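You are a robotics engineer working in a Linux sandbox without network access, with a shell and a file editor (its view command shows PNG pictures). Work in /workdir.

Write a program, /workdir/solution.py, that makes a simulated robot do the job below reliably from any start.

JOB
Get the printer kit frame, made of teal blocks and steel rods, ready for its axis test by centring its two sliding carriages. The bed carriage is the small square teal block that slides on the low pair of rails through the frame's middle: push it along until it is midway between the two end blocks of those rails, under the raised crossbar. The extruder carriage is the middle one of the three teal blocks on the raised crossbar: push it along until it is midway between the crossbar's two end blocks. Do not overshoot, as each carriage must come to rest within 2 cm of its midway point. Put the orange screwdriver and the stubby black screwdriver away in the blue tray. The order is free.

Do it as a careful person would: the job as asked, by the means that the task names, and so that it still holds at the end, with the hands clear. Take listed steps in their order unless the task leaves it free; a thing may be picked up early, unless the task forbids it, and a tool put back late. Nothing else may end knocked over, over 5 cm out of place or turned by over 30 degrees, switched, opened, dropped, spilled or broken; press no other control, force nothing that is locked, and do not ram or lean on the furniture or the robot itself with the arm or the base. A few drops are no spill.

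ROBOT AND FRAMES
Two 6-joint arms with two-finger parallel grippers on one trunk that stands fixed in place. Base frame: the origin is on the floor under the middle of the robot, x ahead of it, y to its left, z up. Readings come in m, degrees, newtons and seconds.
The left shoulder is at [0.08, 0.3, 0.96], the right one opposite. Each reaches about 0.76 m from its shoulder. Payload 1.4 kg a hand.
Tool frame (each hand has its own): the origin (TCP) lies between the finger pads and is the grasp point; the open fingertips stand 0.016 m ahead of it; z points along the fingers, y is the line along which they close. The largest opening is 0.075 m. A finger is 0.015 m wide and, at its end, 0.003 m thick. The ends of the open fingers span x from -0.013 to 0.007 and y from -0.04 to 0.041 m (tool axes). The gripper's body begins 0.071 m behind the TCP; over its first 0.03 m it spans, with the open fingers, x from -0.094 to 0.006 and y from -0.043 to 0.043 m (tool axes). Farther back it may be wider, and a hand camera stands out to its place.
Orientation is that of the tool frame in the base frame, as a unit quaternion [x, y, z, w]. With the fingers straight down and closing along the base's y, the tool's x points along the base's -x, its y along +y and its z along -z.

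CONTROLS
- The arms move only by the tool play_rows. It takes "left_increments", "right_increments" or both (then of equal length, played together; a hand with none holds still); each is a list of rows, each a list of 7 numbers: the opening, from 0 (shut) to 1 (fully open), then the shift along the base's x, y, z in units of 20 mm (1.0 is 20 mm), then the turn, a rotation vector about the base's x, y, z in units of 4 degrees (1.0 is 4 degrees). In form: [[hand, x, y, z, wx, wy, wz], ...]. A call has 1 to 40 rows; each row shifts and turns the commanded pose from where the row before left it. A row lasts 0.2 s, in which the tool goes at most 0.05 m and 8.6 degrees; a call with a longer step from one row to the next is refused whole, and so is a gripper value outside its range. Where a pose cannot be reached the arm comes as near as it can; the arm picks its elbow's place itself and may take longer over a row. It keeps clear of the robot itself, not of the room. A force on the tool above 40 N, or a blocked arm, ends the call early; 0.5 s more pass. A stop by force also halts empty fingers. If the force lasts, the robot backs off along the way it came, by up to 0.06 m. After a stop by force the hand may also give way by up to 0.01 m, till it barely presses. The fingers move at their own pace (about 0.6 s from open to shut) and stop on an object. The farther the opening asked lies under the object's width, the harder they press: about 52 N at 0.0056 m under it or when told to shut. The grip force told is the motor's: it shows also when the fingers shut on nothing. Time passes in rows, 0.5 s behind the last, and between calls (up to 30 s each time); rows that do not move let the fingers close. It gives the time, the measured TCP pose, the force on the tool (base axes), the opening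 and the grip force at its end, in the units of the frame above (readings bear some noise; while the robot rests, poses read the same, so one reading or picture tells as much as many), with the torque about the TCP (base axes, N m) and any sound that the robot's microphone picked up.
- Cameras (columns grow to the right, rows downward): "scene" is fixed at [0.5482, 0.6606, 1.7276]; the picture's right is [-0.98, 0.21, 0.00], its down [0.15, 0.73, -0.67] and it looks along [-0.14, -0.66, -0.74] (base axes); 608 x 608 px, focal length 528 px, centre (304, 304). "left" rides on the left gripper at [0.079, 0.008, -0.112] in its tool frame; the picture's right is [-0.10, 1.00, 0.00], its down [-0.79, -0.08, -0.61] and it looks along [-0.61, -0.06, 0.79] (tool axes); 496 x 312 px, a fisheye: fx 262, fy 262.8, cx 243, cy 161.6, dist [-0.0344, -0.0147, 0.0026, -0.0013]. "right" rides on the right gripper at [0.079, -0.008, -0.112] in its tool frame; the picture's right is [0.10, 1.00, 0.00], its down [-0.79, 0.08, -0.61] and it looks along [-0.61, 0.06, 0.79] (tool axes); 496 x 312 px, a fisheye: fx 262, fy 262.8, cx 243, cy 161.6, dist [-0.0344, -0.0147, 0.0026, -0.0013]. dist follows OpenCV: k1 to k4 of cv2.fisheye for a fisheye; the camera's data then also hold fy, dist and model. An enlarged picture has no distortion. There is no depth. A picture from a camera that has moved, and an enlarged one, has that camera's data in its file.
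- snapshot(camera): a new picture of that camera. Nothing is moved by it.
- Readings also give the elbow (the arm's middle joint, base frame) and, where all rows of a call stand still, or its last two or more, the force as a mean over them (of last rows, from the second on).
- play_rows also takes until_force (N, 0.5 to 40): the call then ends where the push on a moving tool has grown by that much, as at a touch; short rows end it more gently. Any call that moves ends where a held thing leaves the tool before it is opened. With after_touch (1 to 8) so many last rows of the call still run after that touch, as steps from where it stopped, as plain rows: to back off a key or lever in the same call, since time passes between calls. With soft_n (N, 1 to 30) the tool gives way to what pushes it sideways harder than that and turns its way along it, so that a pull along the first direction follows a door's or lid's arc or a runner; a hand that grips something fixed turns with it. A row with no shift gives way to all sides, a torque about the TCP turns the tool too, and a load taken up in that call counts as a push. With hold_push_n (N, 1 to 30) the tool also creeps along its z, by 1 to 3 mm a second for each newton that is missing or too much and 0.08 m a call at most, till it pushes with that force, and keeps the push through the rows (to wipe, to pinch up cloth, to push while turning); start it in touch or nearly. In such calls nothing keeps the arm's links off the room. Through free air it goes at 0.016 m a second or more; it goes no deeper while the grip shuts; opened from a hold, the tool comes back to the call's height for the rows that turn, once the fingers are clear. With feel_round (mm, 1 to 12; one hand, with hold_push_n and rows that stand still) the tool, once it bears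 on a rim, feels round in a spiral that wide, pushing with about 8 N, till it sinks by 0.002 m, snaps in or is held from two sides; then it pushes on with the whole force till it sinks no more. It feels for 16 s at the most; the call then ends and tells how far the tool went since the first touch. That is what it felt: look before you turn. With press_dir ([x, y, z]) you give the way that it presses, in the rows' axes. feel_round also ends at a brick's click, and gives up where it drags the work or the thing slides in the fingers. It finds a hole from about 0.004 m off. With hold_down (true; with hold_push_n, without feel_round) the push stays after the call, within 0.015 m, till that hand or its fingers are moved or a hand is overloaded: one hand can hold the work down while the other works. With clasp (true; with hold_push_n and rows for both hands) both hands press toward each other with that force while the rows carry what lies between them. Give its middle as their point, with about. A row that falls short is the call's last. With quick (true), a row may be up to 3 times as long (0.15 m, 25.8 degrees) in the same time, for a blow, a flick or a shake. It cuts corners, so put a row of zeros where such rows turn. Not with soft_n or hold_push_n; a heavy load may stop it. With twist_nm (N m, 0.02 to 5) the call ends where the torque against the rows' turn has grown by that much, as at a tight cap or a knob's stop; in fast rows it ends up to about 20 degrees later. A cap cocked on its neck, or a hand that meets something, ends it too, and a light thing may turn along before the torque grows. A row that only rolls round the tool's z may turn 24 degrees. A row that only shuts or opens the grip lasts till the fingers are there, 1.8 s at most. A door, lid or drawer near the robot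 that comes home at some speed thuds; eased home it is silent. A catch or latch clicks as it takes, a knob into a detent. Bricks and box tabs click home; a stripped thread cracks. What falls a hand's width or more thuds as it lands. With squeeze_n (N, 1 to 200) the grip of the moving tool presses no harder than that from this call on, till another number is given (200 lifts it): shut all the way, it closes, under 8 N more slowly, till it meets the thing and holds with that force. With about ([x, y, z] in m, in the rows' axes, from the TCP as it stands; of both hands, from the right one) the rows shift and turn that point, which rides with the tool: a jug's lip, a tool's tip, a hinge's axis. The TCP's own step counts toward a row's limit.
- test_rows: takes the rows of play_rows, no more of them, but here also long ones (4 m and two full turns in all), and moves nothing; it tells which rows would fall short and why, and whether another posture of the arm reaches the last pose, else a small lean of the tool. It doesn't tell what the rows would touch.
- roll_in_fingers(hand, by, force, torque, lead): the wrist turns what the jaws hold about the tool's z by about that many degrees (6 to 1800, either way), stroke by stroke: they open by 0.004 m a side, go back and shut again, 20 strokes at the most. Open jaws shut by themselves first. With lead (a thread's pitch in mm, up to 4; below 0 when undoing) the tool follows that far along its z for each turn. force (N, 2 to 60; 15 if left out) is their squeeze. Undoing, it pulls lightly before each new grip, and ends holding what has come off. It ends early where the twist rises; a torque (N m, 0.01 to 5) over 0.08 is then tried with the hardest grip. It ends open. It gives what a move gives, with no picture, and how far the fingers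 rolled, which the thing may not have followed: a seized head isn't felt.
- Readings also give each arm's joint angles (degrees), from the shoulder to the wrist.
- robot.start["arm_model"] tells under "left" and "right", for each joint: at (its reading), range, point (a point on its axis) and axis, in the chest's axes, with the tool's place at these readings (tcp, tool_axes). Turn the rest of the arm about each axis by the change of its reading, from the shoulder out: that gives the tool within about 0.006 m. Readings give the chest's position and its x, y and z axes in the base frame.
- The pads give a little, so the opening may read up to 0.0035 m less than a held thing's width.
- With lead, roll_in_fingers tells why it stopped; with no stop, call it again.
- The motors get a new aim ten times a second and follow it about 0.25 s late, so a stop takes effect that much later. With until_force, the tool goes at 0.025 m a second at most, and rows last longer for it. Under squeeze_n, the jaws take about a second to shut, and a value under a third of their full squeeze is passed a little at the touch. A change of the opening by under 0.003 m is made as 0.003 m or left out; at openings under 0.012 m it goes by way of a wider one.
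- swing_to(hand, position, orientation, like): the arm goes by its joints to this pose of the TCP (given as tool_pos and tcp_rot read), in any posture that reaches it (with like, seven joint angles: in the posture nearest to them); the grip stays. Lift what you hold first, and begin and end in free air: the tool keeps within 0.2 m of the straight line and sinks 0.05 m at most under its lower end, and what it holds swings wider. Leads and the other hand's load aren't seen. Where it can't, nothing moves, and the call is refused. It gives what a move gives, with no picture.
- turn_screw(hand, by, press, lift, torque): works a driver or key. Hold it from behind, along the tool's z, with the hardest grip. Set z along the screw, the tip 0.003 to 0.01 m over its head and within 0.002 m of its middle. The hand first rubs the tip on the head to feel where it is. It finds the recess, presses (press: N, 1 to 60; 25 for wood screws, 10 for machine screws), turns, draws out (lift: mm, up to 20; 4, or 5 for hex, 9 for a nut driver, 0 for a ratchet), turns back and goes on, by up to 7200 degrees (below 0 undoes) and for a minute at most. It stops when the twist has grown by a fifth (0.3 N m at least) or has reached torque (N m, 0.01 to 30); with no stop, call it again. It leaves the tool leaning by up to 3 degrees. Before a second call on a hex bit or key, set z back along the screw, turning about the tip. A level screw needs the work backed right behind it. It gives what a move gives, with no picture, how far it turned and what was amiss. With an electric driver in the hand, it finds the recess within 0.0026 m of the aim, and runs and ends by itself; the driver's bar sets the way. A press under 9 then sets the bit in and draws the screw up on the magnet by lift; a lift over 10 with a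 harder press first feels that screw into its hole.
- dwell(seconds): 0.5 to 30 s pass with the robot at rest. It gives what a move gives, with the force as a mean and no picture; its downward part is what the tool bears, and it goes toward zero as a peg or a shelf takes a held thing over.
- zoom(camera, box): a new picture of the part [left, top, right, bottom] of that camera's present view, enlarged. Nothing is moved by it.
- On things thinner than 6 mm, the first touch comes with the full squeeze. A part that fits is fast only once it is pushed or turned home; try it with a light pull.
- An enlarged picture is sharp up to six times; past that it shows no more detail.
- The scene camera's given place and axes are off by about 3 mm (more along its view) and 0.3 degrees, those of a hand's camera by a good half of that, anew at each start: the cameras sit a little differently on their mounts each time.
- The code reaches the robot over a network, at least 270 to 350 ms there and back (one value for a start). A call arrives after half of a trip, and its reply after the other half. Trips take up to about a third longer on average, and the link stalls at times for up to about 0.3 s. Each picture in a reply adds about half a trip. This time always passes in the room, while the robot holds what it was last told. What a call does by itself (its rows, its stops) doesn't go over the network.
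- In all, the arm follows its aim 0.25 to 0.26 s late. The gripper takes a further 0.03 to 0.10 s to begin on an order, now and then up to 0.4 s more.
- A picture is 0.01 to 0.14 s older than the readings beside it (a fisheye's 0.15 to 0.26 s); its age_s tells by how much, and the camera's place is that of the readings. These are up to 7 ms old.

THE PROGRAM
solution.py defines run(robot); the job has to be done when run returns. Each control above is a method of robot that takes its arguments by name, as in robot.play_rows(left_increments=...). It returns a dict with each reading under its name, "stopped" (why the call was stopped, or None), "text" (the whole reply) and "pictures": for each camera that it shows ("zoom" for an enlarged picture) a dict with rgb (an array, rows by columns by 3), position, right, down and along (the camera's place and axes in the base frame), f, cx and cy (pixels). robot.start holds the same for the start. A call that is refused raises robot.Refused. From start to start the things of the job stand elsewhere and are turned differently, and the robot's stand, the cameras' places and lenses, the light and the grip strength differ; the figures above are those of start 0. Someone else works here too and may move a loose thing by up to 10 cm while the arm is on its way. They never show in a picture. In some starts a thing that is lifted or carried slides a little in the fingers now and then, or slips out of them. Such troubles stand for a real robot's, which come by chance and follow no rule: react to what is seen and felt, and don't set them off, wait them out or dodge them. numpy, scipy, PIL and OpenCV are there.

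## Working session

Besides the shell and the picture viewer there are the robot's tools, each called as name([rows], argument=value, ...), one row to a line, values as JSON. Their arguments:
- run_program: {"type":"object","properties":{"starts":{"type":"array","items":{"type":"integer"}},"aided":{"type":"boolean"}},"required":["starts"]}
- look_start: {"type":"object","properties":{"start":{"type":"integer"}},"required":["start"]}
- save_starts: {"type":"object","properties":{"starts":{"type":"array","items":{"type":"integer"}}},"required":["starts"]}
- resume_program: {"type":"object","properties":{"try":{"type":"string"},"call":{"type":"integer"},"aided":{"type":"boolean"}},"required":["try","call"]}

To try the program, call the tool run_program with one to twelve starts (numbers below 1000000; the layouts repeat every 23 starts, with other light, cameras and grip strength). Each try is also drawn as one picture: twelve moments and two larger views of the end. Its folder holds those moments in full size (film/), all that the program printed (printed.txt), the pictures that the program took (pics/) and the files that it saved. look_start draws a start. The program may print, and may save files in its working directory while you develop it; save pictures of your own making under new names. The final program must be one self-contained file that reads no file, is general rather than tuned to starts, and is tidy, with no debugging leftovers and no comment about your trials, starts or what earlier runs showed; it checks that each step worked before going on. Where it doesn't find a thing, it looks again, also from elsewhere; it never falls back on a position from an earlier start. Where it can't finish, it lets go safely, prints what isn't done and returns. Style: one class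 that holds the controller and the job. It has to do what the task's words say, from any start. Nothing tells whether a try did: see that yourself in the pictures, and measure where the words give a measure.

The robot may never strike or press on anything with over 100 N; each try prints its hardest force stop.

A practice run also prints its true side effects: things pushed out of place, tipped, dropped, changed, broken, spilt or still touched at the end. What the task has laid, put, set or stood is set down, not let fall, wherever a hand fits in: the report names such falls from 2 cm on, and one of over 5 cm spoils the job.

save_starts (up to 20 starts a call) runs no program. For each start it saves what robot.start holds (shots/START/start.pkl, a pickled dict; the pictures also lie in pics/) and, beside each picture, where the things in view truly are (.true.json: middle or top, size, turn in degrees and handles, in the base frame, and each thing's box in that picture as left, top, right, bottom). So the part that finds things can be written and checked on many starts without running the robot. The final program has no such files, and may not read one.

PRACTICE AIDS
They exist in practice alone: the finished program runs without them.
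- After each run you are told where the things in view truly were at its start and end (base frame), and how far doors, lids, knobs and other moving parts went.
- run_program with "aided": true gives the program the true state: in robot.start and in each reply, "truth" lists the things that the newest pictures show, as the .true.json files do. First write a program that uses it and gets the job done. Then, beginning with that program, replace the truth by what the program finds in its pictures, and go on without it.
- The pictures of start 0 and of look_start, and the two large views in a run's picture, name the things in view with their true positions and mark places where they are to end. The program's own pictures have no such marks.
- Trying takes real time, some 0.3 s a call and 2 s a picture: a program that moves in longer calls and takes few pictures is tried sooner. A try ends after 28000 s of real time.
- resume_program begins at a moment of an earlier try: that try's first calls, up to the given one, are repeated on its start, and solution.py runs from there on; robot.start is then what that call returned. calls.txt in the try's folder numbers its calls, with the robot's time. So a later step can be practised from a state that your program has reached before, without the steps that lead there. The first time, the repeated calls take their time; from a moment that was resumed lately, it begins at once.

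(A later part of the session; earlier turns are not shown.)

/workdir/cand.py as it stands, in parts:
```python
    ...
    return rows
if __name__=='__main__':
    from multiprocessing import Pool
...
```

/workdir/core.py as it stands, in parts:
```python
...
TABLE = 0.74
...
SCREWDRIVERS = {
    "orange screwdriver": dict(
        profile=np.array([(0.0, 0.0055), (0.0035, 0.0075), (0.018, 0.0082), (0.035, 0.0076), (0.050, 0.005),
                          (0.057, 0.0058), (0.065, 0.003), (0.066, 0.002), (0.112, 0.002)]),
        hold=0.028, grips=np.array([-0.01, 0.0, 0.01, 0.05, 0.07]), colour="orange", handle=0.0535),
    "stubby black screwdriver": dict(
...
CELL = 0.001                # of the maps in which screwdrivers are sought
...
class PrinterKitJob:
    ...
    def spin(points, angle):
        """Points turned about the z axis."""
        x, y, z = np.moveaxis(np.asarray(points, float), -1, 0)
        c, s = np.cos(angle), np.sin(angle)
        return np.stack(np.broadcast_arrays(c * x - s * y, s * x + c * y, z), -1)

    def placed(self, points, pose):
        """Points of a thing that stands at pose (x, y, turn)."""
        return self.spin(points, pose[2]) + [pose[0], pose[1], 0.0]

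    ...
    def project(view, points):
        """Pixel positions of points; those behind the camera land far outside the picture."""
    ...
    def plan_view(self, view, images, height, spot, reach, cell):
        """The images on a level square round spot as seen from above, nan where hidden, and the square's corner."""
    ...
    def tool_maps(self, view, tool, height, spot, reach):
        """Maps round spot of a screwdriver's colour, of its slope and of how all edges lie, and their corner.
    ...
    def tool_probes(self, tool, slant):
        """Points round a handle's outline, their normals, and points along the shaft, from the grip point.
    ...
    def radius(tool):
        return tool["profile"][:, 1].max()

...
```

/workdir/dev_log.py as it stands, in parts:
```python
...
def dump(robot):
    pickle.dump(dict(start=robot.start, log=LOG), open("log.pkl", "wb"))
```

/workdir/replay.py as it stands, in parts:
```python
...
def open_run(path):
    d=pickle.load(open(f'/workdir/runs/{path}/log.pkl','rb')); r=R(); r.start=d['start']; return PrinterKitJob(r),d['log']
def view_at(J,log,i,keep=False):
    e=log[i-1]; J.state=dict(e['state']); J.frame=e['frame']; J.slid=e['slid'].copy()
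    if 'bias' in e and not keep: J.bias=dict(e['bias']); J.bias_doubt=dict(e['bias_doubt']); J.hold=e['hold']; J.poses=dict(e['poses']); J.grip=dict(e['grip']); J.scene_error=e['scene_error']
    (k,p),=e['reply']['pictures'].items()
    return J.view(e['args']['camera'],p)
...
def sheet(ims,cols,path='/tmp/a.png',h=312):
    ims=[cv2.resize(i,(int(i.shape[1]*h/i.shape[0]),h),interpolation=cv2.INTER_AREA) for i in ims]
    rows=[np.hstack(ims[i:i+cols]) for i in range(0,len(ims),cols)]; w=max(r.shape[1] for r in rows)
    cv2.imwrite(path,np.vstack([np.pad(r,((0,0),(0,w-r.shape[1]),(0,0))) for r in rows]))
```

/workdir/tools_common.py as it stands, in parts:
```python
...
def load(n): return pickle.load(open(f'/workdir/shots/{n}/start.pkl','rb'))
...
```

```bash
cd /workdir && tail -3 /tmp/bash_jobs.1000/dd6188a58dcc/stdout; cat /tmp/bash_jobs.1000/dd6188a58dcc/stderr; cat > patches.py <<'E'
"""Rectified patches for all candidates."""
from cand import *
A,B=np.meshgrid(np.arange(-.06,.115,.001),np.arange(-.045,.0451,.001),indexing='ij')
def work(a):
    run,rows=a; J,log=open_run(run); last=None
    for r in rows:
        if r['i']!=last: v=dict(view_at(J,log,r['i']),**log[r['i']-1]['finds'][0][5]); last=r['i']
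        tool=SCREWDRIVERS[r['name']]; h=TABLE+J.radius(tool); P=J.placed(np.stack([A,B,A*0+h],-1),r['p']); q=J.project(v,P).astype(np.float32)-.5
        r['rgb']=cv2.remap(v['rgb'],q[...,0],q[...,1],cv2.INTER_LINEAR)
        d=J.spin(np.r_[r['p'][:2]-v['eye'][:2],0],-r['p'][2])/(v['eye'][2]-h); r['slant']=d[0]+1j*d[1]
        r['dist']=np.linalg.norm(np.r_[r['p'][:2],h]-v['eye']); r['px']=r['dist']/v['focal'][0]
    return rows
def tile(r,label=None):
    im=cv2.resize((255*(r['rgb'][...,::-1].transpose(1,0,2)/255.)**.7).astype(np.uint8),None,fx=1.15,fy=1.15,interpolation=cv2.INTER_CUBIC).copy()
    cv2.putText(im,label or f"{r['run'][1:3]}.{r['run'][9:]}#{r['i']}{r['cam'][0]} {r['m']:.2f} {r['kind']}",(2,11),0,.4,(0,255,255),1); return im
if __name__=='__main__':
    from multiprocessing import Pool
    rows=pickle.load(open(sys.argv[1],'rb')); runs=sorted({r['run'] for r in rows})
    with Pool(2) as p: rows=sum(p.map(work,[(n,[r for r in rows if r['run']==n]) for n in runs],1),[])
    pickle.dump(rows,open(sys.argv[1],'wb'))
    import collections; print(collections.Counter((r['name'][:6],r['kind'],r['cam'][0]=='s') for r in rows))
    N=sorted([r for r in rows if r['kind']=='far' and 'black' in r['name']],key=lambda r:-r['m'])
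    sheet([tile(r) for r in N[:60]],6,h=105)
E
export OMP_NUM_THREADS=1 OPENBLAS_NUM_THREADS=1; time python patches.py cand1.pkl
```

```text
[array([-0.272, -0.045,  0.753]), array([-0.272,  0.105,  0.748])]
[array([-0.272, -0.045,  0.753]), array([-0.272,  0.105,  0.748])]
1966

real	10m10.197s
user	19m21.403s
sys	0m29.689s
Counter({('stubby', 'far', True): 515, ('stubby', 'far', False): 485, ('stubby', 'near', False): 158, ('stubby', 'true', False): 133, ('orange', 'true', False): 113, ('orange', 'near', False): 104, ('stubby', 'tray', True): 87, ('stubby', 'true', True): 82, ('stubby', 'near', True): 67, ('stubby', 'tray', False): 52, ('orange', 'true', True): 40, ('orange', 'far', True): 36, ('orange', 'far', False): 28, ('orange', 'near', True): 24, ('orange', 'tray', True): 22, ('orange', 'tray', False): 20})
real	0m8.717s
user	0m14.301s
sys	0m1.779s
```

View /tmp/a.png

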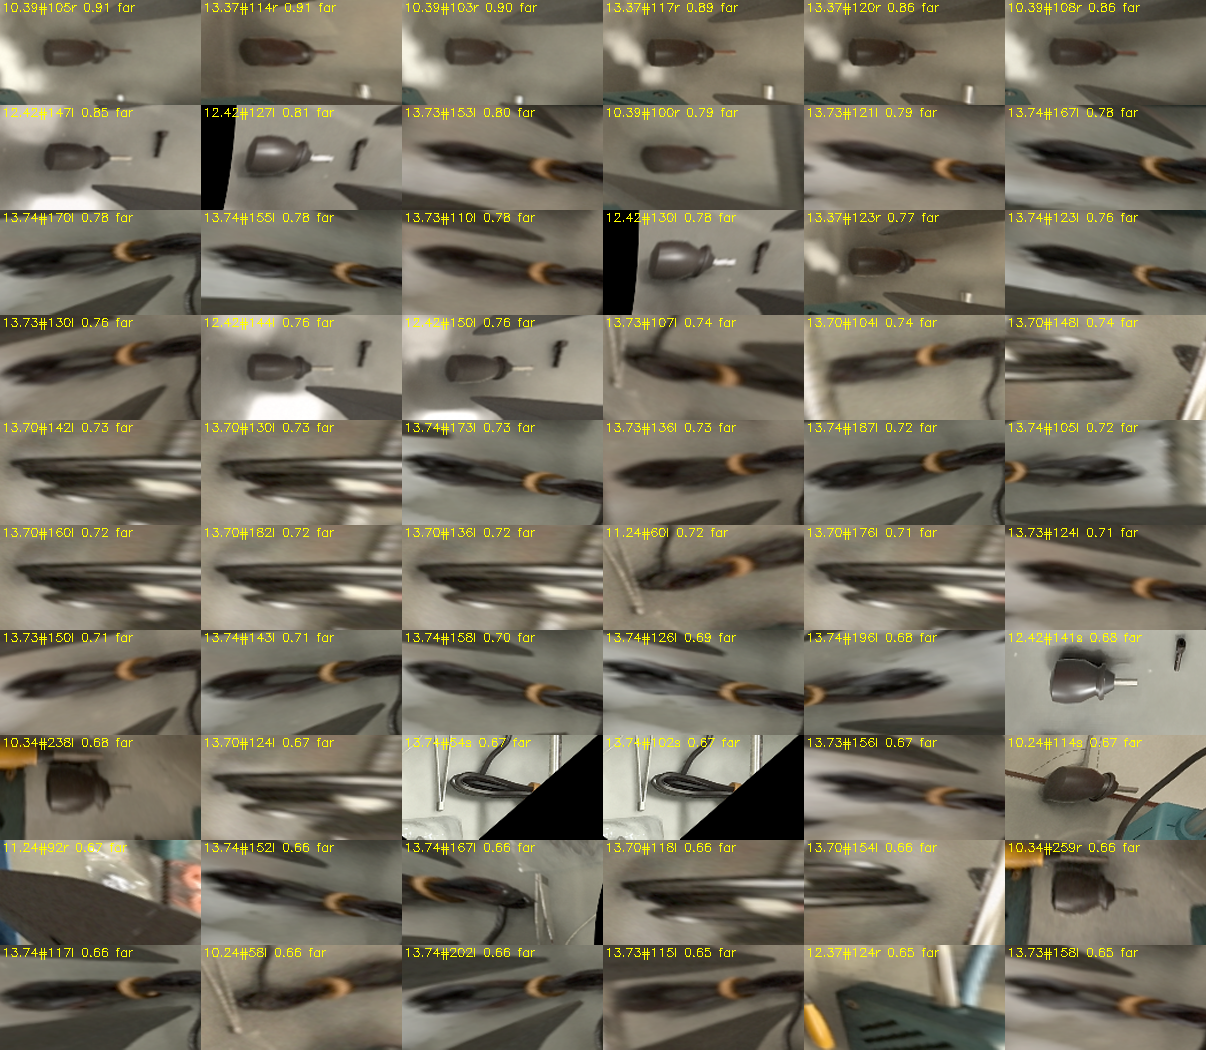

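```bash
cd /workdir && cat > relabel.py <<'E'
from patches import *
rows=pickle.load(open('cand1.pkl','rb'))
def get(run,i,m): return min((r for r in rows if r['run']==run and r['i']==i and 'black' in r['name']),key=lambda r:abs(r['m']-m))
for run,i,m,lo,hi in (('010_start39',105,.91,98,115),('013_start37',114,.91,112,130),('012_start42',147,.85,100,160),('012_start42',127,.81,100,160),('010_start34',238,.68,200,400),('010_start24',114,.67,108,400)):
    a=get(run,i,m)
    for r in rows:
        if r['run']==run and r['name']==a['name'] and lo<=r['i']<=hi and r['kind']=='far' and np.hypot(*(r['p']-a['p'])[:2])<.03:
            r['kind']='moved'; r['da']=np.degrees((r['p'][2]-a['p'][2]+np.pi)%(2*np.pi)-np.pi)
pickle.dump(rows,open('cand1.pkl','wb'))
P=sorted([r for r in rows if r['kind'] in('true','moved') and 'black' in r['name'] and abs(r['da'])<15],key=lambda r:r['m'])
print(len(P)); sheet([tile(r) for r in P[:120:2]],6,h=105)
E
python relabel.py
```

```text
206
```

View /tmp/a.png

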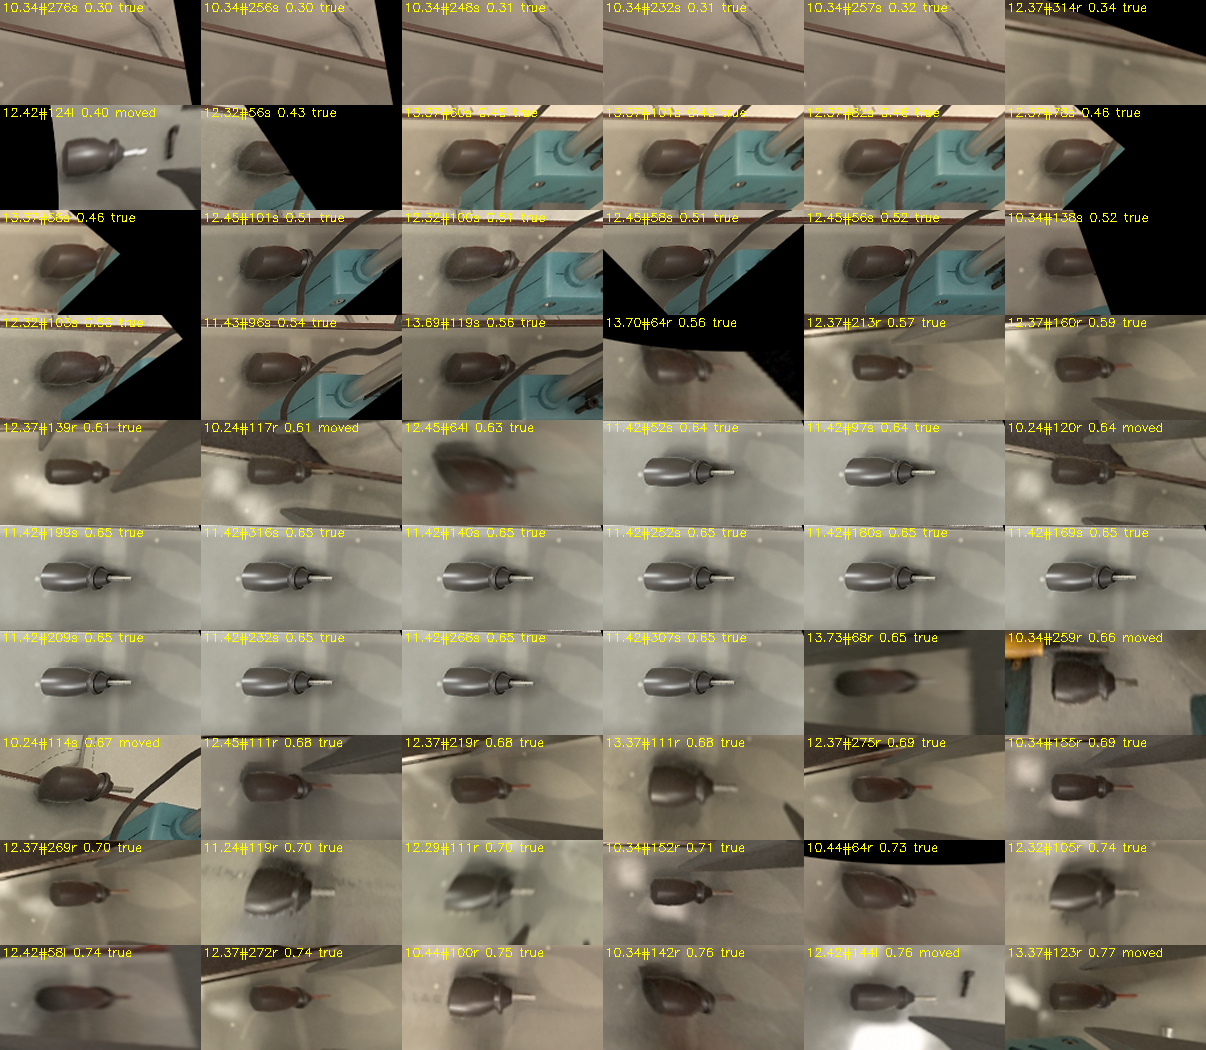

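```bash
cd /workdir && cat > feat.py <<'E'
from patches import *
import warnings; warnings.simplefilter('ignore')
def features(J,v,tool,p):
    h=TABLE+J.radius(tool); maps=J.tool_maps(v,tool,h,p,.1); colour,slope,edges,corner=maps
    slant=(p[:2]-v['eye'][:2])@[1,1j]/(v['eye'][2]-h)*np.exp(-1j*p[2]); rim,nor,shaft=J.tool_probes(tool,slant); hd=np.exp(1j*p[2])
    (orange,teal,blue),_=J.plan_view(v,[v['orange'],v['teal'],v['blue']],h,p,.1,CELL)
    def at(values,pts):
        c=((p[:2]-corner)@[1,1j]+hd*pts)/CELL+.5+.5j
        return values[c.real.astype(int).clip(0,len(values)-1),c.imag.astype(int).clip(0,len(values)-1)]
    km=J.known_mean; F={}
    inward=-(at(slope,rim)*(nor*hd).conj()).real; aligned=(at(edges,rim)*(nor*hd).conj()**2).real
    filled=np.clip(2*(at(colour,rim-.004*nor)-at(colour,rim+.005*nor)),-1,1)
    weakest=lambda x,o:np.sort(km(x.reshape(6,-1),o,1.))[:2].mean()
    lw=lambda pts:km(-(at(edges,pts)*hd.conj()**2).real)
    F.update(inward=km(inward*abs(inward)),filledw=weakest(filled,.6),aligned=km(aligned),alignedw=weakest(aligned,.45),known=np.isfinite(aligned).mean(),shaft=lw(shaft),flank=lw(shaft.real+5j*shaft.imag))
    F['inwardw']=weakest(inward,.5)
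    c=rim.mean(); core=at(colour,c+np.outer([.2,.4,.6,.75],rim-c)); ring=at(colour,rim+np.outer([.004,.007,.01,.013,.016],nor))
    inner=np.nanmedian(core); ground=np.nanpercentile(ring,40); con=inner-ground if np.isfinite(inner-ground) else 0
    F['contrast']=min(con,.6); con=max(con,.15)
    n=lambda x:(x-ground)/con
    sp=np.clip((n(ring)-.5)/.35,0,1)
    F['spill']=km(sp.ravel(),.15); s12=km(sp.T.reshape(12,-1),.15); F['spillw']=np.sort(s12)[-2:].mean()
    F['holes']=km(np.clip((.7-n(core))/.4,0,1).ravel(),.1)
    tip=tool['profile'][-1,0]-tool['hold']; front=rim.real.max()
    fl=np.add.outer(np.linspace(front+.002,tip+.012,8),1j*np.array([-.011,-.008,-.005,.005,.008,.011]))
    F['fdark']=km(np.clip((n(at(colour,fl))-.4)/.4,0,1).ravel(),.2); F['fdiff']=km(np.clip(abs(n(at(colour,fl))),0,1).ravel(),.4)
    F['fedge']=km(abs(at(edges,fl)).ravel(),.3)
    bey=np.add.outer(np.linspace(tip+.004,tip+.02,8),1j*np.array([-.004,-.002,0,.002,.004]))
    F['bdark']=km(np.clip((n(at(colour,bey))-.4)/.4,0,1).ravel(),.2); F['bedge']=km(-(at(edges,bey)*hd.conj()**2).real.ravel(),.1)
    bk=np.add.outer(rim.real.min()-np.linspace(.003,.02,8),1j*np.linspace(-.008,.008,5))
    F['kdark']=km(np.clip((n(at(colour,bk))-.5)/.35,0,1).ravel(),.2)
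    F['texture']=km(abs(at(edges,c+np.outer([.1,.3,.5,.65],rim-c))).ravel(),.4)
    F['ringedge']=km(abs(at(edges,rim+np.outer([.006,.009,.012],nor))).ravel(),.3)
    near=np.add.outer(np.linspace(rim.real.min()-.01,front+.012,30),1j*np.linspace(-.008,.008,7))
    F['orange']=min(1,8*np.nan_to_num(at(orange,near)).mean())*(tool['colour']=='dark')
    F['slant']=max(0,abs(slant)-1)
    # how well the two long sides mirror each other
    xs=np.linspace(rim.real.min(),front,14); ys=np.linspace(.002,J.radius(tool)*np.hypot(1,slant.imag)+.004,8); g=np.add.outer(xs,1j*ys)+1j*0
    d=np.clip(n(at(colour,g)),0,1)-np.clip(n(at(colour,g.conj()+2*g.imag*slant.real*slant.imag/(1+slant.imag**2)*-1)),0,1); F['asym']=km(abs(d).ravel(),.2)
    return F
def work(a):
    run,rows=a; J,log=open_run(run); last=None; out=[]
    for r in rows:
        if r['i']!=last: v=dict(view_at(J,log,r['i']),**log[r['i']-1]['finds'][0][5]); last=r['i']
        out.append(features(J,v,SCREWDRIVERS[r['name']],r['p']))
    return out
if __name__=='__main__':
    from multiprocessing import Pool
    rows=sum((pickle.load(open(f,'rb')) for f in sys.argv[1:]),[]); runs=sorted({r['run'] for r in rows}); rows=[r for n in runs for r in rows if r['run']==n]
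    with Pool(2) as p: F=sum(p.map(work,[(n,[r for r in rows if r['run']==n]) for n in runs],1),[])
    for r,f in zip(rows,F): r['F']=f
    pickle.dump(rows,open('feat.pkl','wb'))
E
cat > fit2.py <<'E'
from patches import *
from scipy.optimize import minimize
np.set_printoptions(suppress=True,precision=2,linewidth=200)
def dataset():
    rows=pickle.load(open('feat.pkl','rb')); out=[]
    for r in rows:
        if r['run']=='010_start34' and r['i']>160 and r['kind'] in('true','near') and r['m']<.45 : continue
        if r['kind'] in('true','moved') and abs(r['da'])<15 and r['m']>.41 and r['F']['known']>.5: r['y']=1
        elif r['kind']=='far': r['y']=0
        else: continue
        out.append(r)
    # down-weight repeats of nearly the same picture
    for r in out: r['key']=(r['run'],r['name'],r['cam'],*np.round(r['p'][:2]/.02),round(r['m']/.04))
    import collections; C=collections.Counter(r['key'] for r in out)
    for r in out: r['w']=C[r['key']]**-.8
    return out
rows=dataset(); NAMES=list(rows[0]['F']); X=np.nan_to_num(np.array([[r['F'][k] for k in NAMES] for r in rows])); y=np.array([r['y'] for r in rows]); W=np.array([r['w'] for r in rows])
dark=np.array(['black' in r['name'] for r in rows]); m=np.array([r['m'] for r in rows]); hand=np.array([r['cam']!='scene' for r in rows])
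def fit(use,lam=.02,sel=slice(None)):
    A=np.c_[X[:,use],np.ones(len(X))][sel]; t=(2*y-1)[sel]; w=W[sel]
    def f(x):
        z=-t*(A@x); return (w*np.logaddexp(0,z)).sum()+lam*(x[:-1]**2).sum(), -A.T@(w*t/(1+np.exp(-z)))+2*lam*np.r_[x[:-1],0]
    o=minimize(f,np.zeros(A.shape[1]),jac=True); return o.x,o.fun
if __name__=='__main__':
    print(len(rows),y.sum())
    for k,n in enumerate(NAMES): print(f'{n:9s}',*[np.percentile(X[s,k],[10,50,90]) for s in ((y==1)&dark,(y==0)&dark&(m>.58),(y==1)&~dark,(y==0)&~dark)])
    use=list(range(len(NAMES)))
    while len(use)>4:
        w,f=fit(use); s=X[:,use]@w[:-1]+w[-1]
        if len(use) in (22,14,12,10,9,8,7,6,5): print(round(f,1),{NAMES[u]:round(float(x),1) for u,x in zip(use,w)},round(w[-1],1),*[(np.percentile(s[(y==1)&(dark==d)],[0,5,50]).round(1).tolist(),np.sort(s[(y==0)&(dark==d)])[::-1][[0,3,10]].round(1).tolist()) for d in (1,0)])
        use=min(([u for u in use if u!=d] for d in use),key=lambda u:fit(u)[1])
E
export OMP_NUM_THREADS=1 OPENBLAS_NUM_THREADS=1; time python feat.py cand1.pkl && python fit2.py
```

```text
1310 270
inward    [0.61 0.75 0.88] [0.5  0.63 0.74] [0.71 0.84 0.9 ] [0.   0.22 0.85]
filledw   [0.54 0.75 0.91] [0.51 0.72 0.87] [0.64 0.96 1.  ] [-0.06  0.    0.94]
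aligned   [0.6  0.75 0.86] [0.48 0.62 0.72] [0.81 0.88 0.93] [0.49 0.64 0.9 ]
alignedw  [0.32 0.57 0.77] [0.22 0.38 0.47] [0.5  0.68 0.81] [0.25 0.41 0.71]
known     [0.72 1.   1.  ] [0.42 1.   1.  ] [0.62 1.   1.  ] [0.42 1.   1.  ]
shaft     [0.55 0.85 0.95] [0.5  0.77 0.87] [0.53 0.75 0.87] [0.29 0.77 0.92]
flank     [-0.11  0.    0.47] [-0.44  0.03  0.48] [-0.01  0.08  0.32] [-0.16  0.11  0.52]
inwardw   [0.44 0.69 0.89] [0.32 0.49 0.64] [0.43 0.64 0.79] [-0.04  0.    0.66]
contrast  [0.6 0.6 0.6] [0.6 0.6 0.6] [0.6 0.6 0.6] [0.  0.  0.6]
spill     [0.   0.03 0.09] [0.04 0.09 0.13] [0.   0.   0.01] [0.   0.01 0.04]
spillw    [0.02 0.14 0.44] [0.15 0.36 0.55] [0.   0.03 0.15] [0.   0.09 0.15]
holes     [0.01 0.04 0.26] [0.01 0.08 0.18] [0.   0.   0.29] [0.   0.72 0.92]
fdark     [0.   0.   0.22] [0.04 0.31 0.5 ] [0.   0.01 0.04] [0.   0.03 0.08]
fdiff     [0.11 0.18 0.41] [0.26 0.42 0.6 ] [0.   0.01 0.05] [0.   0.04 0.09]
fedge     [0.17 0.25 0.47] [0.35 0.62 0.77] [0.23 0.34 0.44] [0.26 0.44 0.75]
bdark     [0.   0.   0.18] [0.   0.25 0.6 ] [0. 0. 0.] [0.   0.   0.14]
bedge     [-0.1  -0.03  0.09] [-0.2   0.28  0.78] [-0.06 -0.01  0.09] [-0.04  0.04  0.6 ]
kdark     [0.   0.   0.01] [0.   0.03 0.4 ] [0.   0.   0.04] [0.   0.   0.14]
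texture   [0.44 0.54 0.76] [0.46 0.79 0.9 ] [0.82 0.93 0.96] [0.53 0.86 0.96]
ringedge  [0.28 0.36 0.43] [0.3  0.43 0.53] [0.32 0.4  0.49] [0.32 0.53 0.7 ]
orange    [0. 0. 0.] [0.   0.04 0.21] [0. 0. 0.] [0. 0. 0.]
slant     [0.   0.   0.39] [0.   0.49 1.59] [0.  0.  0.2] [0.   0.   0.25]
asym      [0.13 0.2  0.34] [0.17 0.26 0.37] [0.04 0.08 0.24] [0.04 0.14 0.29]
63.7 {'inward': 3.0, 'filledw': -2.2, 'aligned': 7.5, 'alignedw': 1.3, 'known': 2.4, 'shaft': 1.0, 'flank': 1.8, 'inwardw': 1.6, 'contrast': 9.9, 'spill': -2.5, 'holes': -0.7, 'fdark': -10.2, 'fdiff': 2.3, 'fedge': -6.2, 'bdark': 0.6, 'bedge': -2.3, 'kdark': -7.8, 'texture': -3.8, 'ringedge': 1.7, 'orange': -2.6, 'slant': -4.0, 'asym': 6.4} -10.8 ([-0.2, 0.5, 4.0], [0.6, -0.7, -1.7]) ([-1.5, 0.2, 2.8], [4.2, 3.1, 1.4])
65.3 {'filledw': -1.9, 'aligned': 9.3, 'known': 2.9, 'flank': 2.4, 'inwardw': 2.9, 'contrast': 10.3, 'fdark': -10.4, 'fdiff': 1.8, 'fedge': -6.5, 'bedge': -2.2, 'kdark': -8.2, 'texture': -3.4, 'slant': -3.7, 'asym': 5.6} -9.8 ([-0.3, 0.5, 3.9], [0.9, -0.5, -1.5]) ([-1.0, 0.3, 2.6], [4.2, 3.3, 0.9])
66.6 {'aligned': 8.7, 'known': 2.9, 'flank': 2.5, 'inwardw': 2.3, 'contrast': 9.0, 'fdark': -9.0, 'fedge': -6.4, 'bedge': -1.9, 'kdark': -8.0, 'texture': -4.6, 'slant': -3.7, 'asym': 6.6} -8.7 ([-0.7, 0.4, 3.9], [1.2, -0.4, -1.4]) ([-1.0, 0.6, 2.6], [4.2, 3.5, 0.8])
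69.2 {'aligned': 8.7, 'known': 3.0, 'inwardw': 2.4, 'contrast': 8.5, 'fdark': -8.9, 'fedge': -5.5, 'kdark': -8.5, 'texture': -3.9, 'slant': -4.0, 'asym': 5.9} -9.1 ([-1.1, -0.6, 3.7], [1.1, -0.0, -1.5]) ([-1.3, 0.4, 2.7], [4.5, 3.6, 1.0])
70.8 {'aligned': 9.8, 'known': 3.0, 'contrast': 9.7, 'fdark': -8.6, 'fedge': -5.8, 'kdark': -8.6, 'texture': -3.7, 'slant': -3.3, 'asym': 5.1} -9.2 ([-1.3, -0.6, 3.5], [1.0, -0.1, -1.6]) ([-1.5, 0.6, 2.8], [3.9, 3.8, 1.3])
73.8 {'aligned': 8.1, 'known': 4.0, 'contrast': 9.4, 'fdark': -7.8, 'fedge': -5.9, 'kdark': -7.9, 'texture': -4.0, 'slant': -3.1} -7.5 ([-1.3, -0.3, 3.4], [1.2, -0.1, -1.6]) ([-1.3, 0.4, 2.9], [4.3, 4.0, 1.9])
78.5 {'aligned': 5.5, 'known': 3.2, 'contrast': 9.5, 'fdark': -7.1, 'fedge': -7.9, 'kdark': -8.8, 'slant': -2.6} -7.3 ([-1.0, -0.3, 2.7], [0.8, -0.1, -1.0]) ([-0.8, 0.5, 3.1], [4.5, 4.1, 2.5])
83.3 {'aligned': 6.4, 'contrast': 9.1, 'fdark': -6.5, 'fedge': -6.8, 'kdark': -12.1, 'slant': -2.4} -5.4 ([-1.5, -0.6, 2.5], [0.7, 0.1, -1.4]) ([-0.6, 0.5, 3.1], [4.3, 4.1, 2.2])
90.2 {'aligned': 6.9, 'contrast': 8.7, 'fdark': -5.5, 'fedge': -7.3, 'kdark': -12.5} -5.8 ([-1.2, -0.9, 2.4], [1.2, 0.6, -0.4]) ([-1.2, 0.1, 2.8], [4.4, 3.8, 2.0])
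real	0m56.640s
user	1m48.829s
sys	0m1.015s
```

```bash
cd /workdir && cat > /tmp/v.py <<'E'
import sys; sys.path.insert(0,'/workdir')
from fit2 import *
use=[NAMES.index(k) for k in sys.argv[1].split(',')]; w,f=fit(use); s=X[:,use]@w[:-1]+w[-1]; print(f,w)
def lab(k): r=rows[k]; return tile(r,f"{r['run'][1:3]}.{r['run'][9:]}#{r['i']}{r['cam'][0]} {r['m']:.2f} s{s[k]:.1f} y{y[k]}")
def top(mask,sign,n):
    seen=set(); out=[]
    for k in np.flatnonzero(mask)[np.argsort(sign*s[mask])]:
        if rows[k]['key'] not in seen: seen.add(rows[k]['key']); out.append(lab(k))
    return out[:n]
sheet(top((y==0)&dark,-1,12)+top((y==1)&dark,1,12)+top((y==0)&~dark,-1,18)+top((y==1)&~dark,1,6),6,h=105)
E
python /tmp/v.py aligned,known,inwardw,contrast,fdark,fedge,kdark,texture,slant,bedge
```

```text
71.99623716377363 [ 7.57  4.18  1.42  8.67 -7.62 -5.27 -7.69 -4.57 -3.49 -1.4  -7.41]
```

View /tmp/a.png

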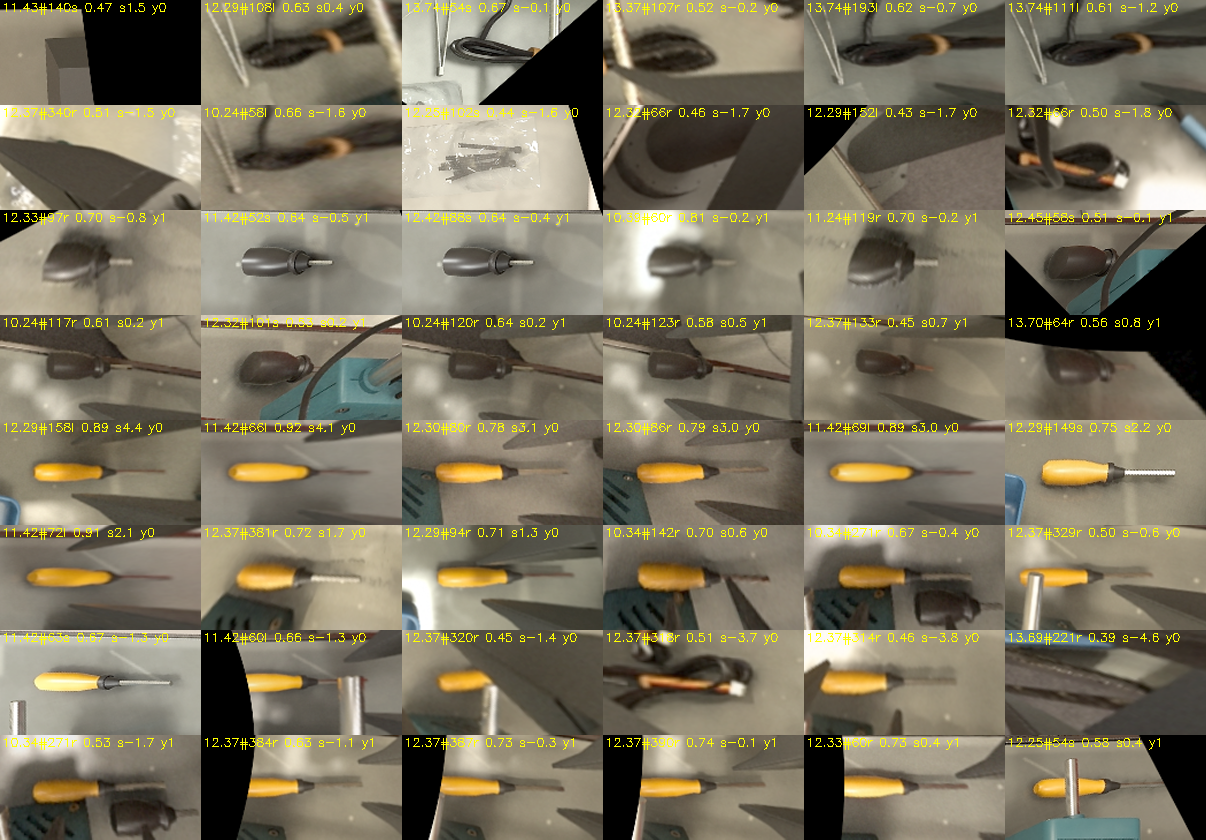

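```bash
cd /workdir && cat > /tmp/f3.py <<'E'
import sys; sys.path.insert(0,'/workdir')
import fit2
from fit2 import *
fit2.X=X=np.c_[X,m]; NAMES.append('m'); sel=dark&(m>.42)
def rep(use):
    w,f=fit(use,.02,sel); s=X[:,use]@w[:-1]+w[-1]
    close=sel&hand&np.array([r['dist']<.24 for r in rows])
    print(round(f,1),{NAMES[u]:round(float(x),1) for u,x in zip(use,w)},round(w[-1],1),*[(np.percentile(s[(y==1)&k],[0,5,25,50]).round(1).tolist(),np.sort(s[(y==0)&k])[::-1][[0,3,10]].round(1).tolist()) for k in (close,sel&hand&~close,sel&~hand)])
use=[len(NAMES)-1]
for _ in range(8):
    rep(use); use=min((use+[u] for u in range(len(NAMES)) if u not in use),key=lambda u:fit(u,.02,sel)[1])
E
python /tmp/f3.py; grep -l "left the tool\|would not stay" runs/01*/trace.txt; grep -n "left the tool\|would not stay" runs/012_start29/trace.txt runs/012_start42/trace.txt runs/012_start30/trace.txt | cut -c1-170
```

```text
120.9 {'m': 18.7} -12.9 ([-4.5, -2.1, 0.2, 3.0], [-0.5, -1.2, -1.5]) ([-2.4, -0.8, 0.3, 0.9], [2.0, 1.7, 1.0]) ([-3.4, -3.3, -1.0, -0.7], [-0.3, -0.9, -1.1])
85.8 {'m': 18.4, 'fedge': -9.1} -9.2 ([-4.0, -1.6, 1.4, 4.2], [-0.3, -1.2, -1.9]) ([-0.5, 0.0, 1.5, 2.0], [1.3, 0.9, -0.3]) ([-2.7, -2.5, -1.7, -1.6], [-0.1, -1.8, -2.8])
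52.4 {'m': 13.2, 'fedge': -11.9, 'kdark': -15.8} -3.8 ([-2.2, 0.1, 2.4, 4.6], [0.4, -0.4, -2.3]) ([0.4, 1.3, 2.4, 3.0], [1.3, 0.6, -1.0]) ([-1.3, -1.1, -0.8, -0.7], [0.5, -1.1, -2.0])
44.7 {'m': 16.9, 'fedge': -11.3, 'kdark': -13.8, 'slant': -3.1} -5.6 ([-1.8, 0.4, 3.1, 5.8], [0.5, -0.6, -2.5]) ([0.3, 0.5, 2.2, 3.1], [0.0, -1.3, -2.3]) ([-0.5, -0.5, -0.1, 0.1], [1.4, -0.7, -1.9])
37.1 {'m': 15.4, 'fedge': -7.9, 'kdark': -13.2, 'slant': -3.7, 'fdark': -7.7} -4.4 ([-0.6, 0.6, 4.0, 6.3], [0.5, -1.3, -3.0]) ([0.1, 1.0, 2.5, 3.6], [-0.2, -1.1, -2.6]) ([-0.6, -0.5, 0.0, 0.2], [1.3, -1.0, -1.7])
30.9 {'m': 10.0, 'fedge': -7.2, 'kdark': -12.8, 'slant': -3.7, 'fdark': -8.2, 'aligned': 8.9} -6.6 ([-1.6, 0.9, 4.5, 7.0], [-0.3, -1.4, -3.2]) ([-0.8, 0.6, 2.5, 3.8], [0.5, -1.2, -2.6]) ([-0.1, 0.3, 0.5, 0.6], [1.5, -1.3, -2.4])
29.4 {'m': 7.8, 'fedge': -9.0, 'kdark': -10.6, 'slant': -3.8, 'fdark': -8.1, 'aligned': 9.8, 'known': 2.9} -7.7 ([-1.0, 1.1, 4.5, 7.3], [0.1, -2.0, -3.9]) ([-0.6, 0.9, 2.2, 3.8], [0.7, -1.5, -2.7]) ([0.0, 0.2, 0.5, 0.7], [1.9, -1.0, -2.0])
27.6 {'m': 8.0, 'fedge': -8.1, 'kdark': -10.0, 'slant': -3.8, 'fdark': -7.7, 'aligned': 10.5, 'known': 3.9, 'texture': -3.5} -7.2 ([-0.9, 1.5, 4.7, 7.8], [-0.0, -2.2, -3.7]) ([-0.3, 0.8, 2.4, 4.0], [0.7, -1.4, -2.8]) ([-0.2, 0.0, 0.3, 0.5], [1.1, -1.6, -2.1])
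runs/010_start24/trace.txt
runs/010_start34/trace.txt
runs/012_start30/trace.txt
runs/012_start37/trace.txt
runs/012_start42/trace.txt
runs/013_start69/trace.txt
runs/013_start73/trace.txt
runs/012_start42/trace.txt:160:136 UNFINISHED it would not stay in the fingers
runs/012_start42/trace.txt:161:136 UNFINISHED it would not stay in the fingers
runs/012_start30/trace.txt:73: 68 UNFINISHED the right arm was stopped on its way (stopped in row 5 (right hand): the held thing left the tool; the commanded pose is now 
runs/012_start30/trace.txt:74: 68 UNFINISHED it would not stay in the fingers
```

```bash
cd /workdir && python - <<'E'
s=open('feat.py').read()
s=s.replace("    return F\n","""    handle=km(at(colour,rim-.004*nor),0,1e-6)
    beside=(np.linspace(front+.002,tip+.01,8)[:,None]+1j*np.array([-.01,-.006,.006,.01])).ravel()
    behind=(rim[:10:2]+np.outer([.005,.011,.017],nor[:10:2])).ravel()
    F['e2']=km(abs(at(edges,beside)),.3)
    for a,b in ((.3,.3),(.45,.35),(.6,.4)):
        al=lambda pts,o:km(np.clip((a-handle+at(colour,pts))/b,0,1),o)
        F[f'side{a}']=al(beside,.2); F[f'rear{a}']=al(behind,.2); F[f'all{a}']=al((rim+np.outer([.007,.014],nor)).ravel(),.2)
    F['slant2']=max(0,abs(slant.real)-.9)+max(0,abs(slant.imag)-1.3)
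    return F
""")
open('feat.py','w').write(s)
s=open('/tmp/f3.py').read()
s=s[:s.index('use=[len')]+'''
for a in ('0.3','0.45','0.6'):
    for k in (['side'+a,'rear'+a,'slant'],['side'+a,'rear'+a,'slant2'],['all'+a,'slant'],['side'+a,'rear'+a,'slant','aligned','known'],):
        rep([NAMES.index(x) for x in ['m','e2']+k])
rep([NAMES.index(x) for x in 'inward filledw aligned alignedw known shaft flank e2 side0.45 rear0.45 slant'.split()])
'''
open('/tmp/f4.py','w').write(s)
E
export OMP_NUM_THREADS=1 OPENBLAS_NUM_THREADS=1; python feat.py cand1.pkl && python /tmp/f4.py
```

```text
38.2 {'m': 12.1, 'e2': -8.0, 'side0.3': -9.5, 'rear0.3': -15.7, 'slant': -3.4} -2.6 ([-1.2, 1.2, 3.9, 5.7], [-0.1, -1.1, -2.2]) ([0.3, 0.5, 2.3, 3.4], [0.1, -0.7, -2.1]) ([-1.4, -0.9, 0.5, 1.0], [1.2, -1.5, -2.2])
36.6 {'m': 12.0, 'e2': -7.9, 'side0.3': -9.2, 'rear0.3': -16.0, 'slant2': -3.7} -2.6 ([-1.2, 1.1, 3.8, 5.5], [-0.1, -1.2, -2.5]) ([0.7, 1.1, 2.4, 3.8], [0.4, -1.0, -2.3]) ([-1.2, -0.8, 0.5, 1.0], [1.3, -1.4, -2.2])
68.2 {'m': 20.0, 'e2': -6.8, 'all0.3': -7.2, 'slant': -3.5} -9.7 ([-3.7, -0.6, 2.5, 5.6], [-0.0, -0.4, -2.0]) ([-1.2, -0.5, 1.2, 2.3], [-0.1, -0.4, -0.7]) ([-1.9, -1.9, -0.6, -0.0], [0.8, -0.9, -2.0])
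29.3 {'m': 4.4, 'e2': -9.6, 'side0.3': -10.1, 'rear0.3': -10.3, 'slant': -3.8, 'aligned': 9.4, 'known': 4.0} -6.2 ([-1.4, 1.4, 4.4, 6.7], [0.2, -1.5, -3.7]) ([0.4, 1.2, 2.1, 3.7], [1.1, -1.2, -2.6]) ([-0.9, -0.3, 1.1, 1.6], [1.9, -1.3, -2.3])
37.3 {'m': 11.4, 'e2': -7.8, 'side0.45': -9.0, 'rear0.45': -14.3, 'slant': -3.5} -1.7 ([-2.3, 0.9, 4.2, 6.0], [0.1, -1.2, -2.0]) ([-0.1, 0.6, 2.5, 3.0], [0.8, -0.8, -2.2]) ([-0.9, -0.7, 0.4, 1.0], [1.4, -1.2, -2.1])
35.3 {'m': 11.0, 'e2': -7.5, 'side0.45': -9.0, 'rear0.45': -14.8, 'slant2': -4.0} -1.6 ([-2.2, 0.9, 4.1, 5.6], [-0.4, -1.6, -2.4]) ([0.7, 0.9, 2.2, 3.4], [1.1, -1.4, -2.5]) ([-0.9, -0.6, 0.5, 1.0], [1.4, -1.1, -2.1])
70.2 {'m': 21.0, 'e2': -7.0, 'all0.45': -3.8, 'slant': -3.5} -10.3 ([-4.3, -0.9, 2.5, 5.7], [0.1, -0.3, -2.0]) ([-1.4, -0.3, 1.1, 2.2], [0.1, -0.4, -0.7]) ([-2.1, -2.0, -0.7, -0.1], [0.9, -0.9, -1.9])
30.2 {'m': 4.3, 'e2': -9.9, 'side0.45': -9.1, 'rear0.45': -9.6, 'slant': -3.7, 'aligned': 7.1, 'known': 4.5} -4.8 ([-2.1, 1.0, 4.5, 6.6], [0.7, -1.5, -3.7]) ([0.1, 1.2, 2.0, 3.6], [1.5, -1.0, -2.7]) ([-0.6, -0.4, 0.8, 1.4], [2.0, -0.7, -2.1])
42.5 {'m': 13.5, 'e2': -8.8, 'side0.6': -5.0, 'rear0.6': -12.5, 'slant': -3.3} -3.0 ([-2.6, 0.4, 4.0, 5.8], [0.8, -0.3, -2.5]) ([-0.6, 0.2, 2.3, 2.8], [0.9, -0.0, -1.9]) ([-1.0, -0.6, -0.2, 0.2], [1.5, -0.5, -2.2])
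40.3 {'m': 13.2, 'e2': -8.4, 'side0.6': -5.3, 'rear0.6': -12.8, 'slant2': -3.9} -2.8 ([-2.7, 0.4, 3.9, 5.8], [0.4, -0.7, -2.6]) ([-0.0, 0.5, 1.7, 3.1], [1.2, -0.7, -2.0]) ([-0.8, -0.6, -0.1, 0.3], [1.5, -0.5, -2.1])
71.9 {'m': 22.3, 'e2': -7.2, 'all0.6': -1.0, 'slant': -3.6} -11.4 ([-4.1, -1.0, 2.4, 5.8], [0.1, -0.4, -1.7]) ([-1.5, -0.4, 1.2, 2.2], [0.0, -0.4, -0.8]) ([-2.3, -2.2, -1.0, -0.4], [0.9, -1.0, -2.0])
34.9 {'m': 6.1, 'e2': -11.7, 'side0.6': -4.0, 'rear0.6': -8.5, 'slant': -3.3, 'aligned': 8.0, 'known': 4.7} -6.5 ([-2.2, 1.0, 4.2, 6.7], [1.5, -1.1, -3.8]) ([-0.4, 0.8, 1.9, 3.2], [1.4, -0.6, -2.2]) ([-0.5, -0.3, 0.1, 0.6], [2.1, -0.5, -1.8])
27.6 {'inward': 5.4, 'filledw': -2.3, 'aligned': 4.5, 'alignedw': 4.4, 'known': 5.1, 'shaft': 1.0, 'flank': 0.2, 'e2': -9.9, 'side0.45': -7.8, 'rear0.45': -10.3, 'slant': -3.5} -5.7 ([-2.4, 1.1, 4.3, 7.0], [-0.4, -1.8, -4.0]) ([-0.0, 1.4, 2.6, 4.0], [1.4, -1.3, -2.9]) ([-0.4, -0.1, 0.8, 1.2], [1.2, -0.8, -2.1])
```

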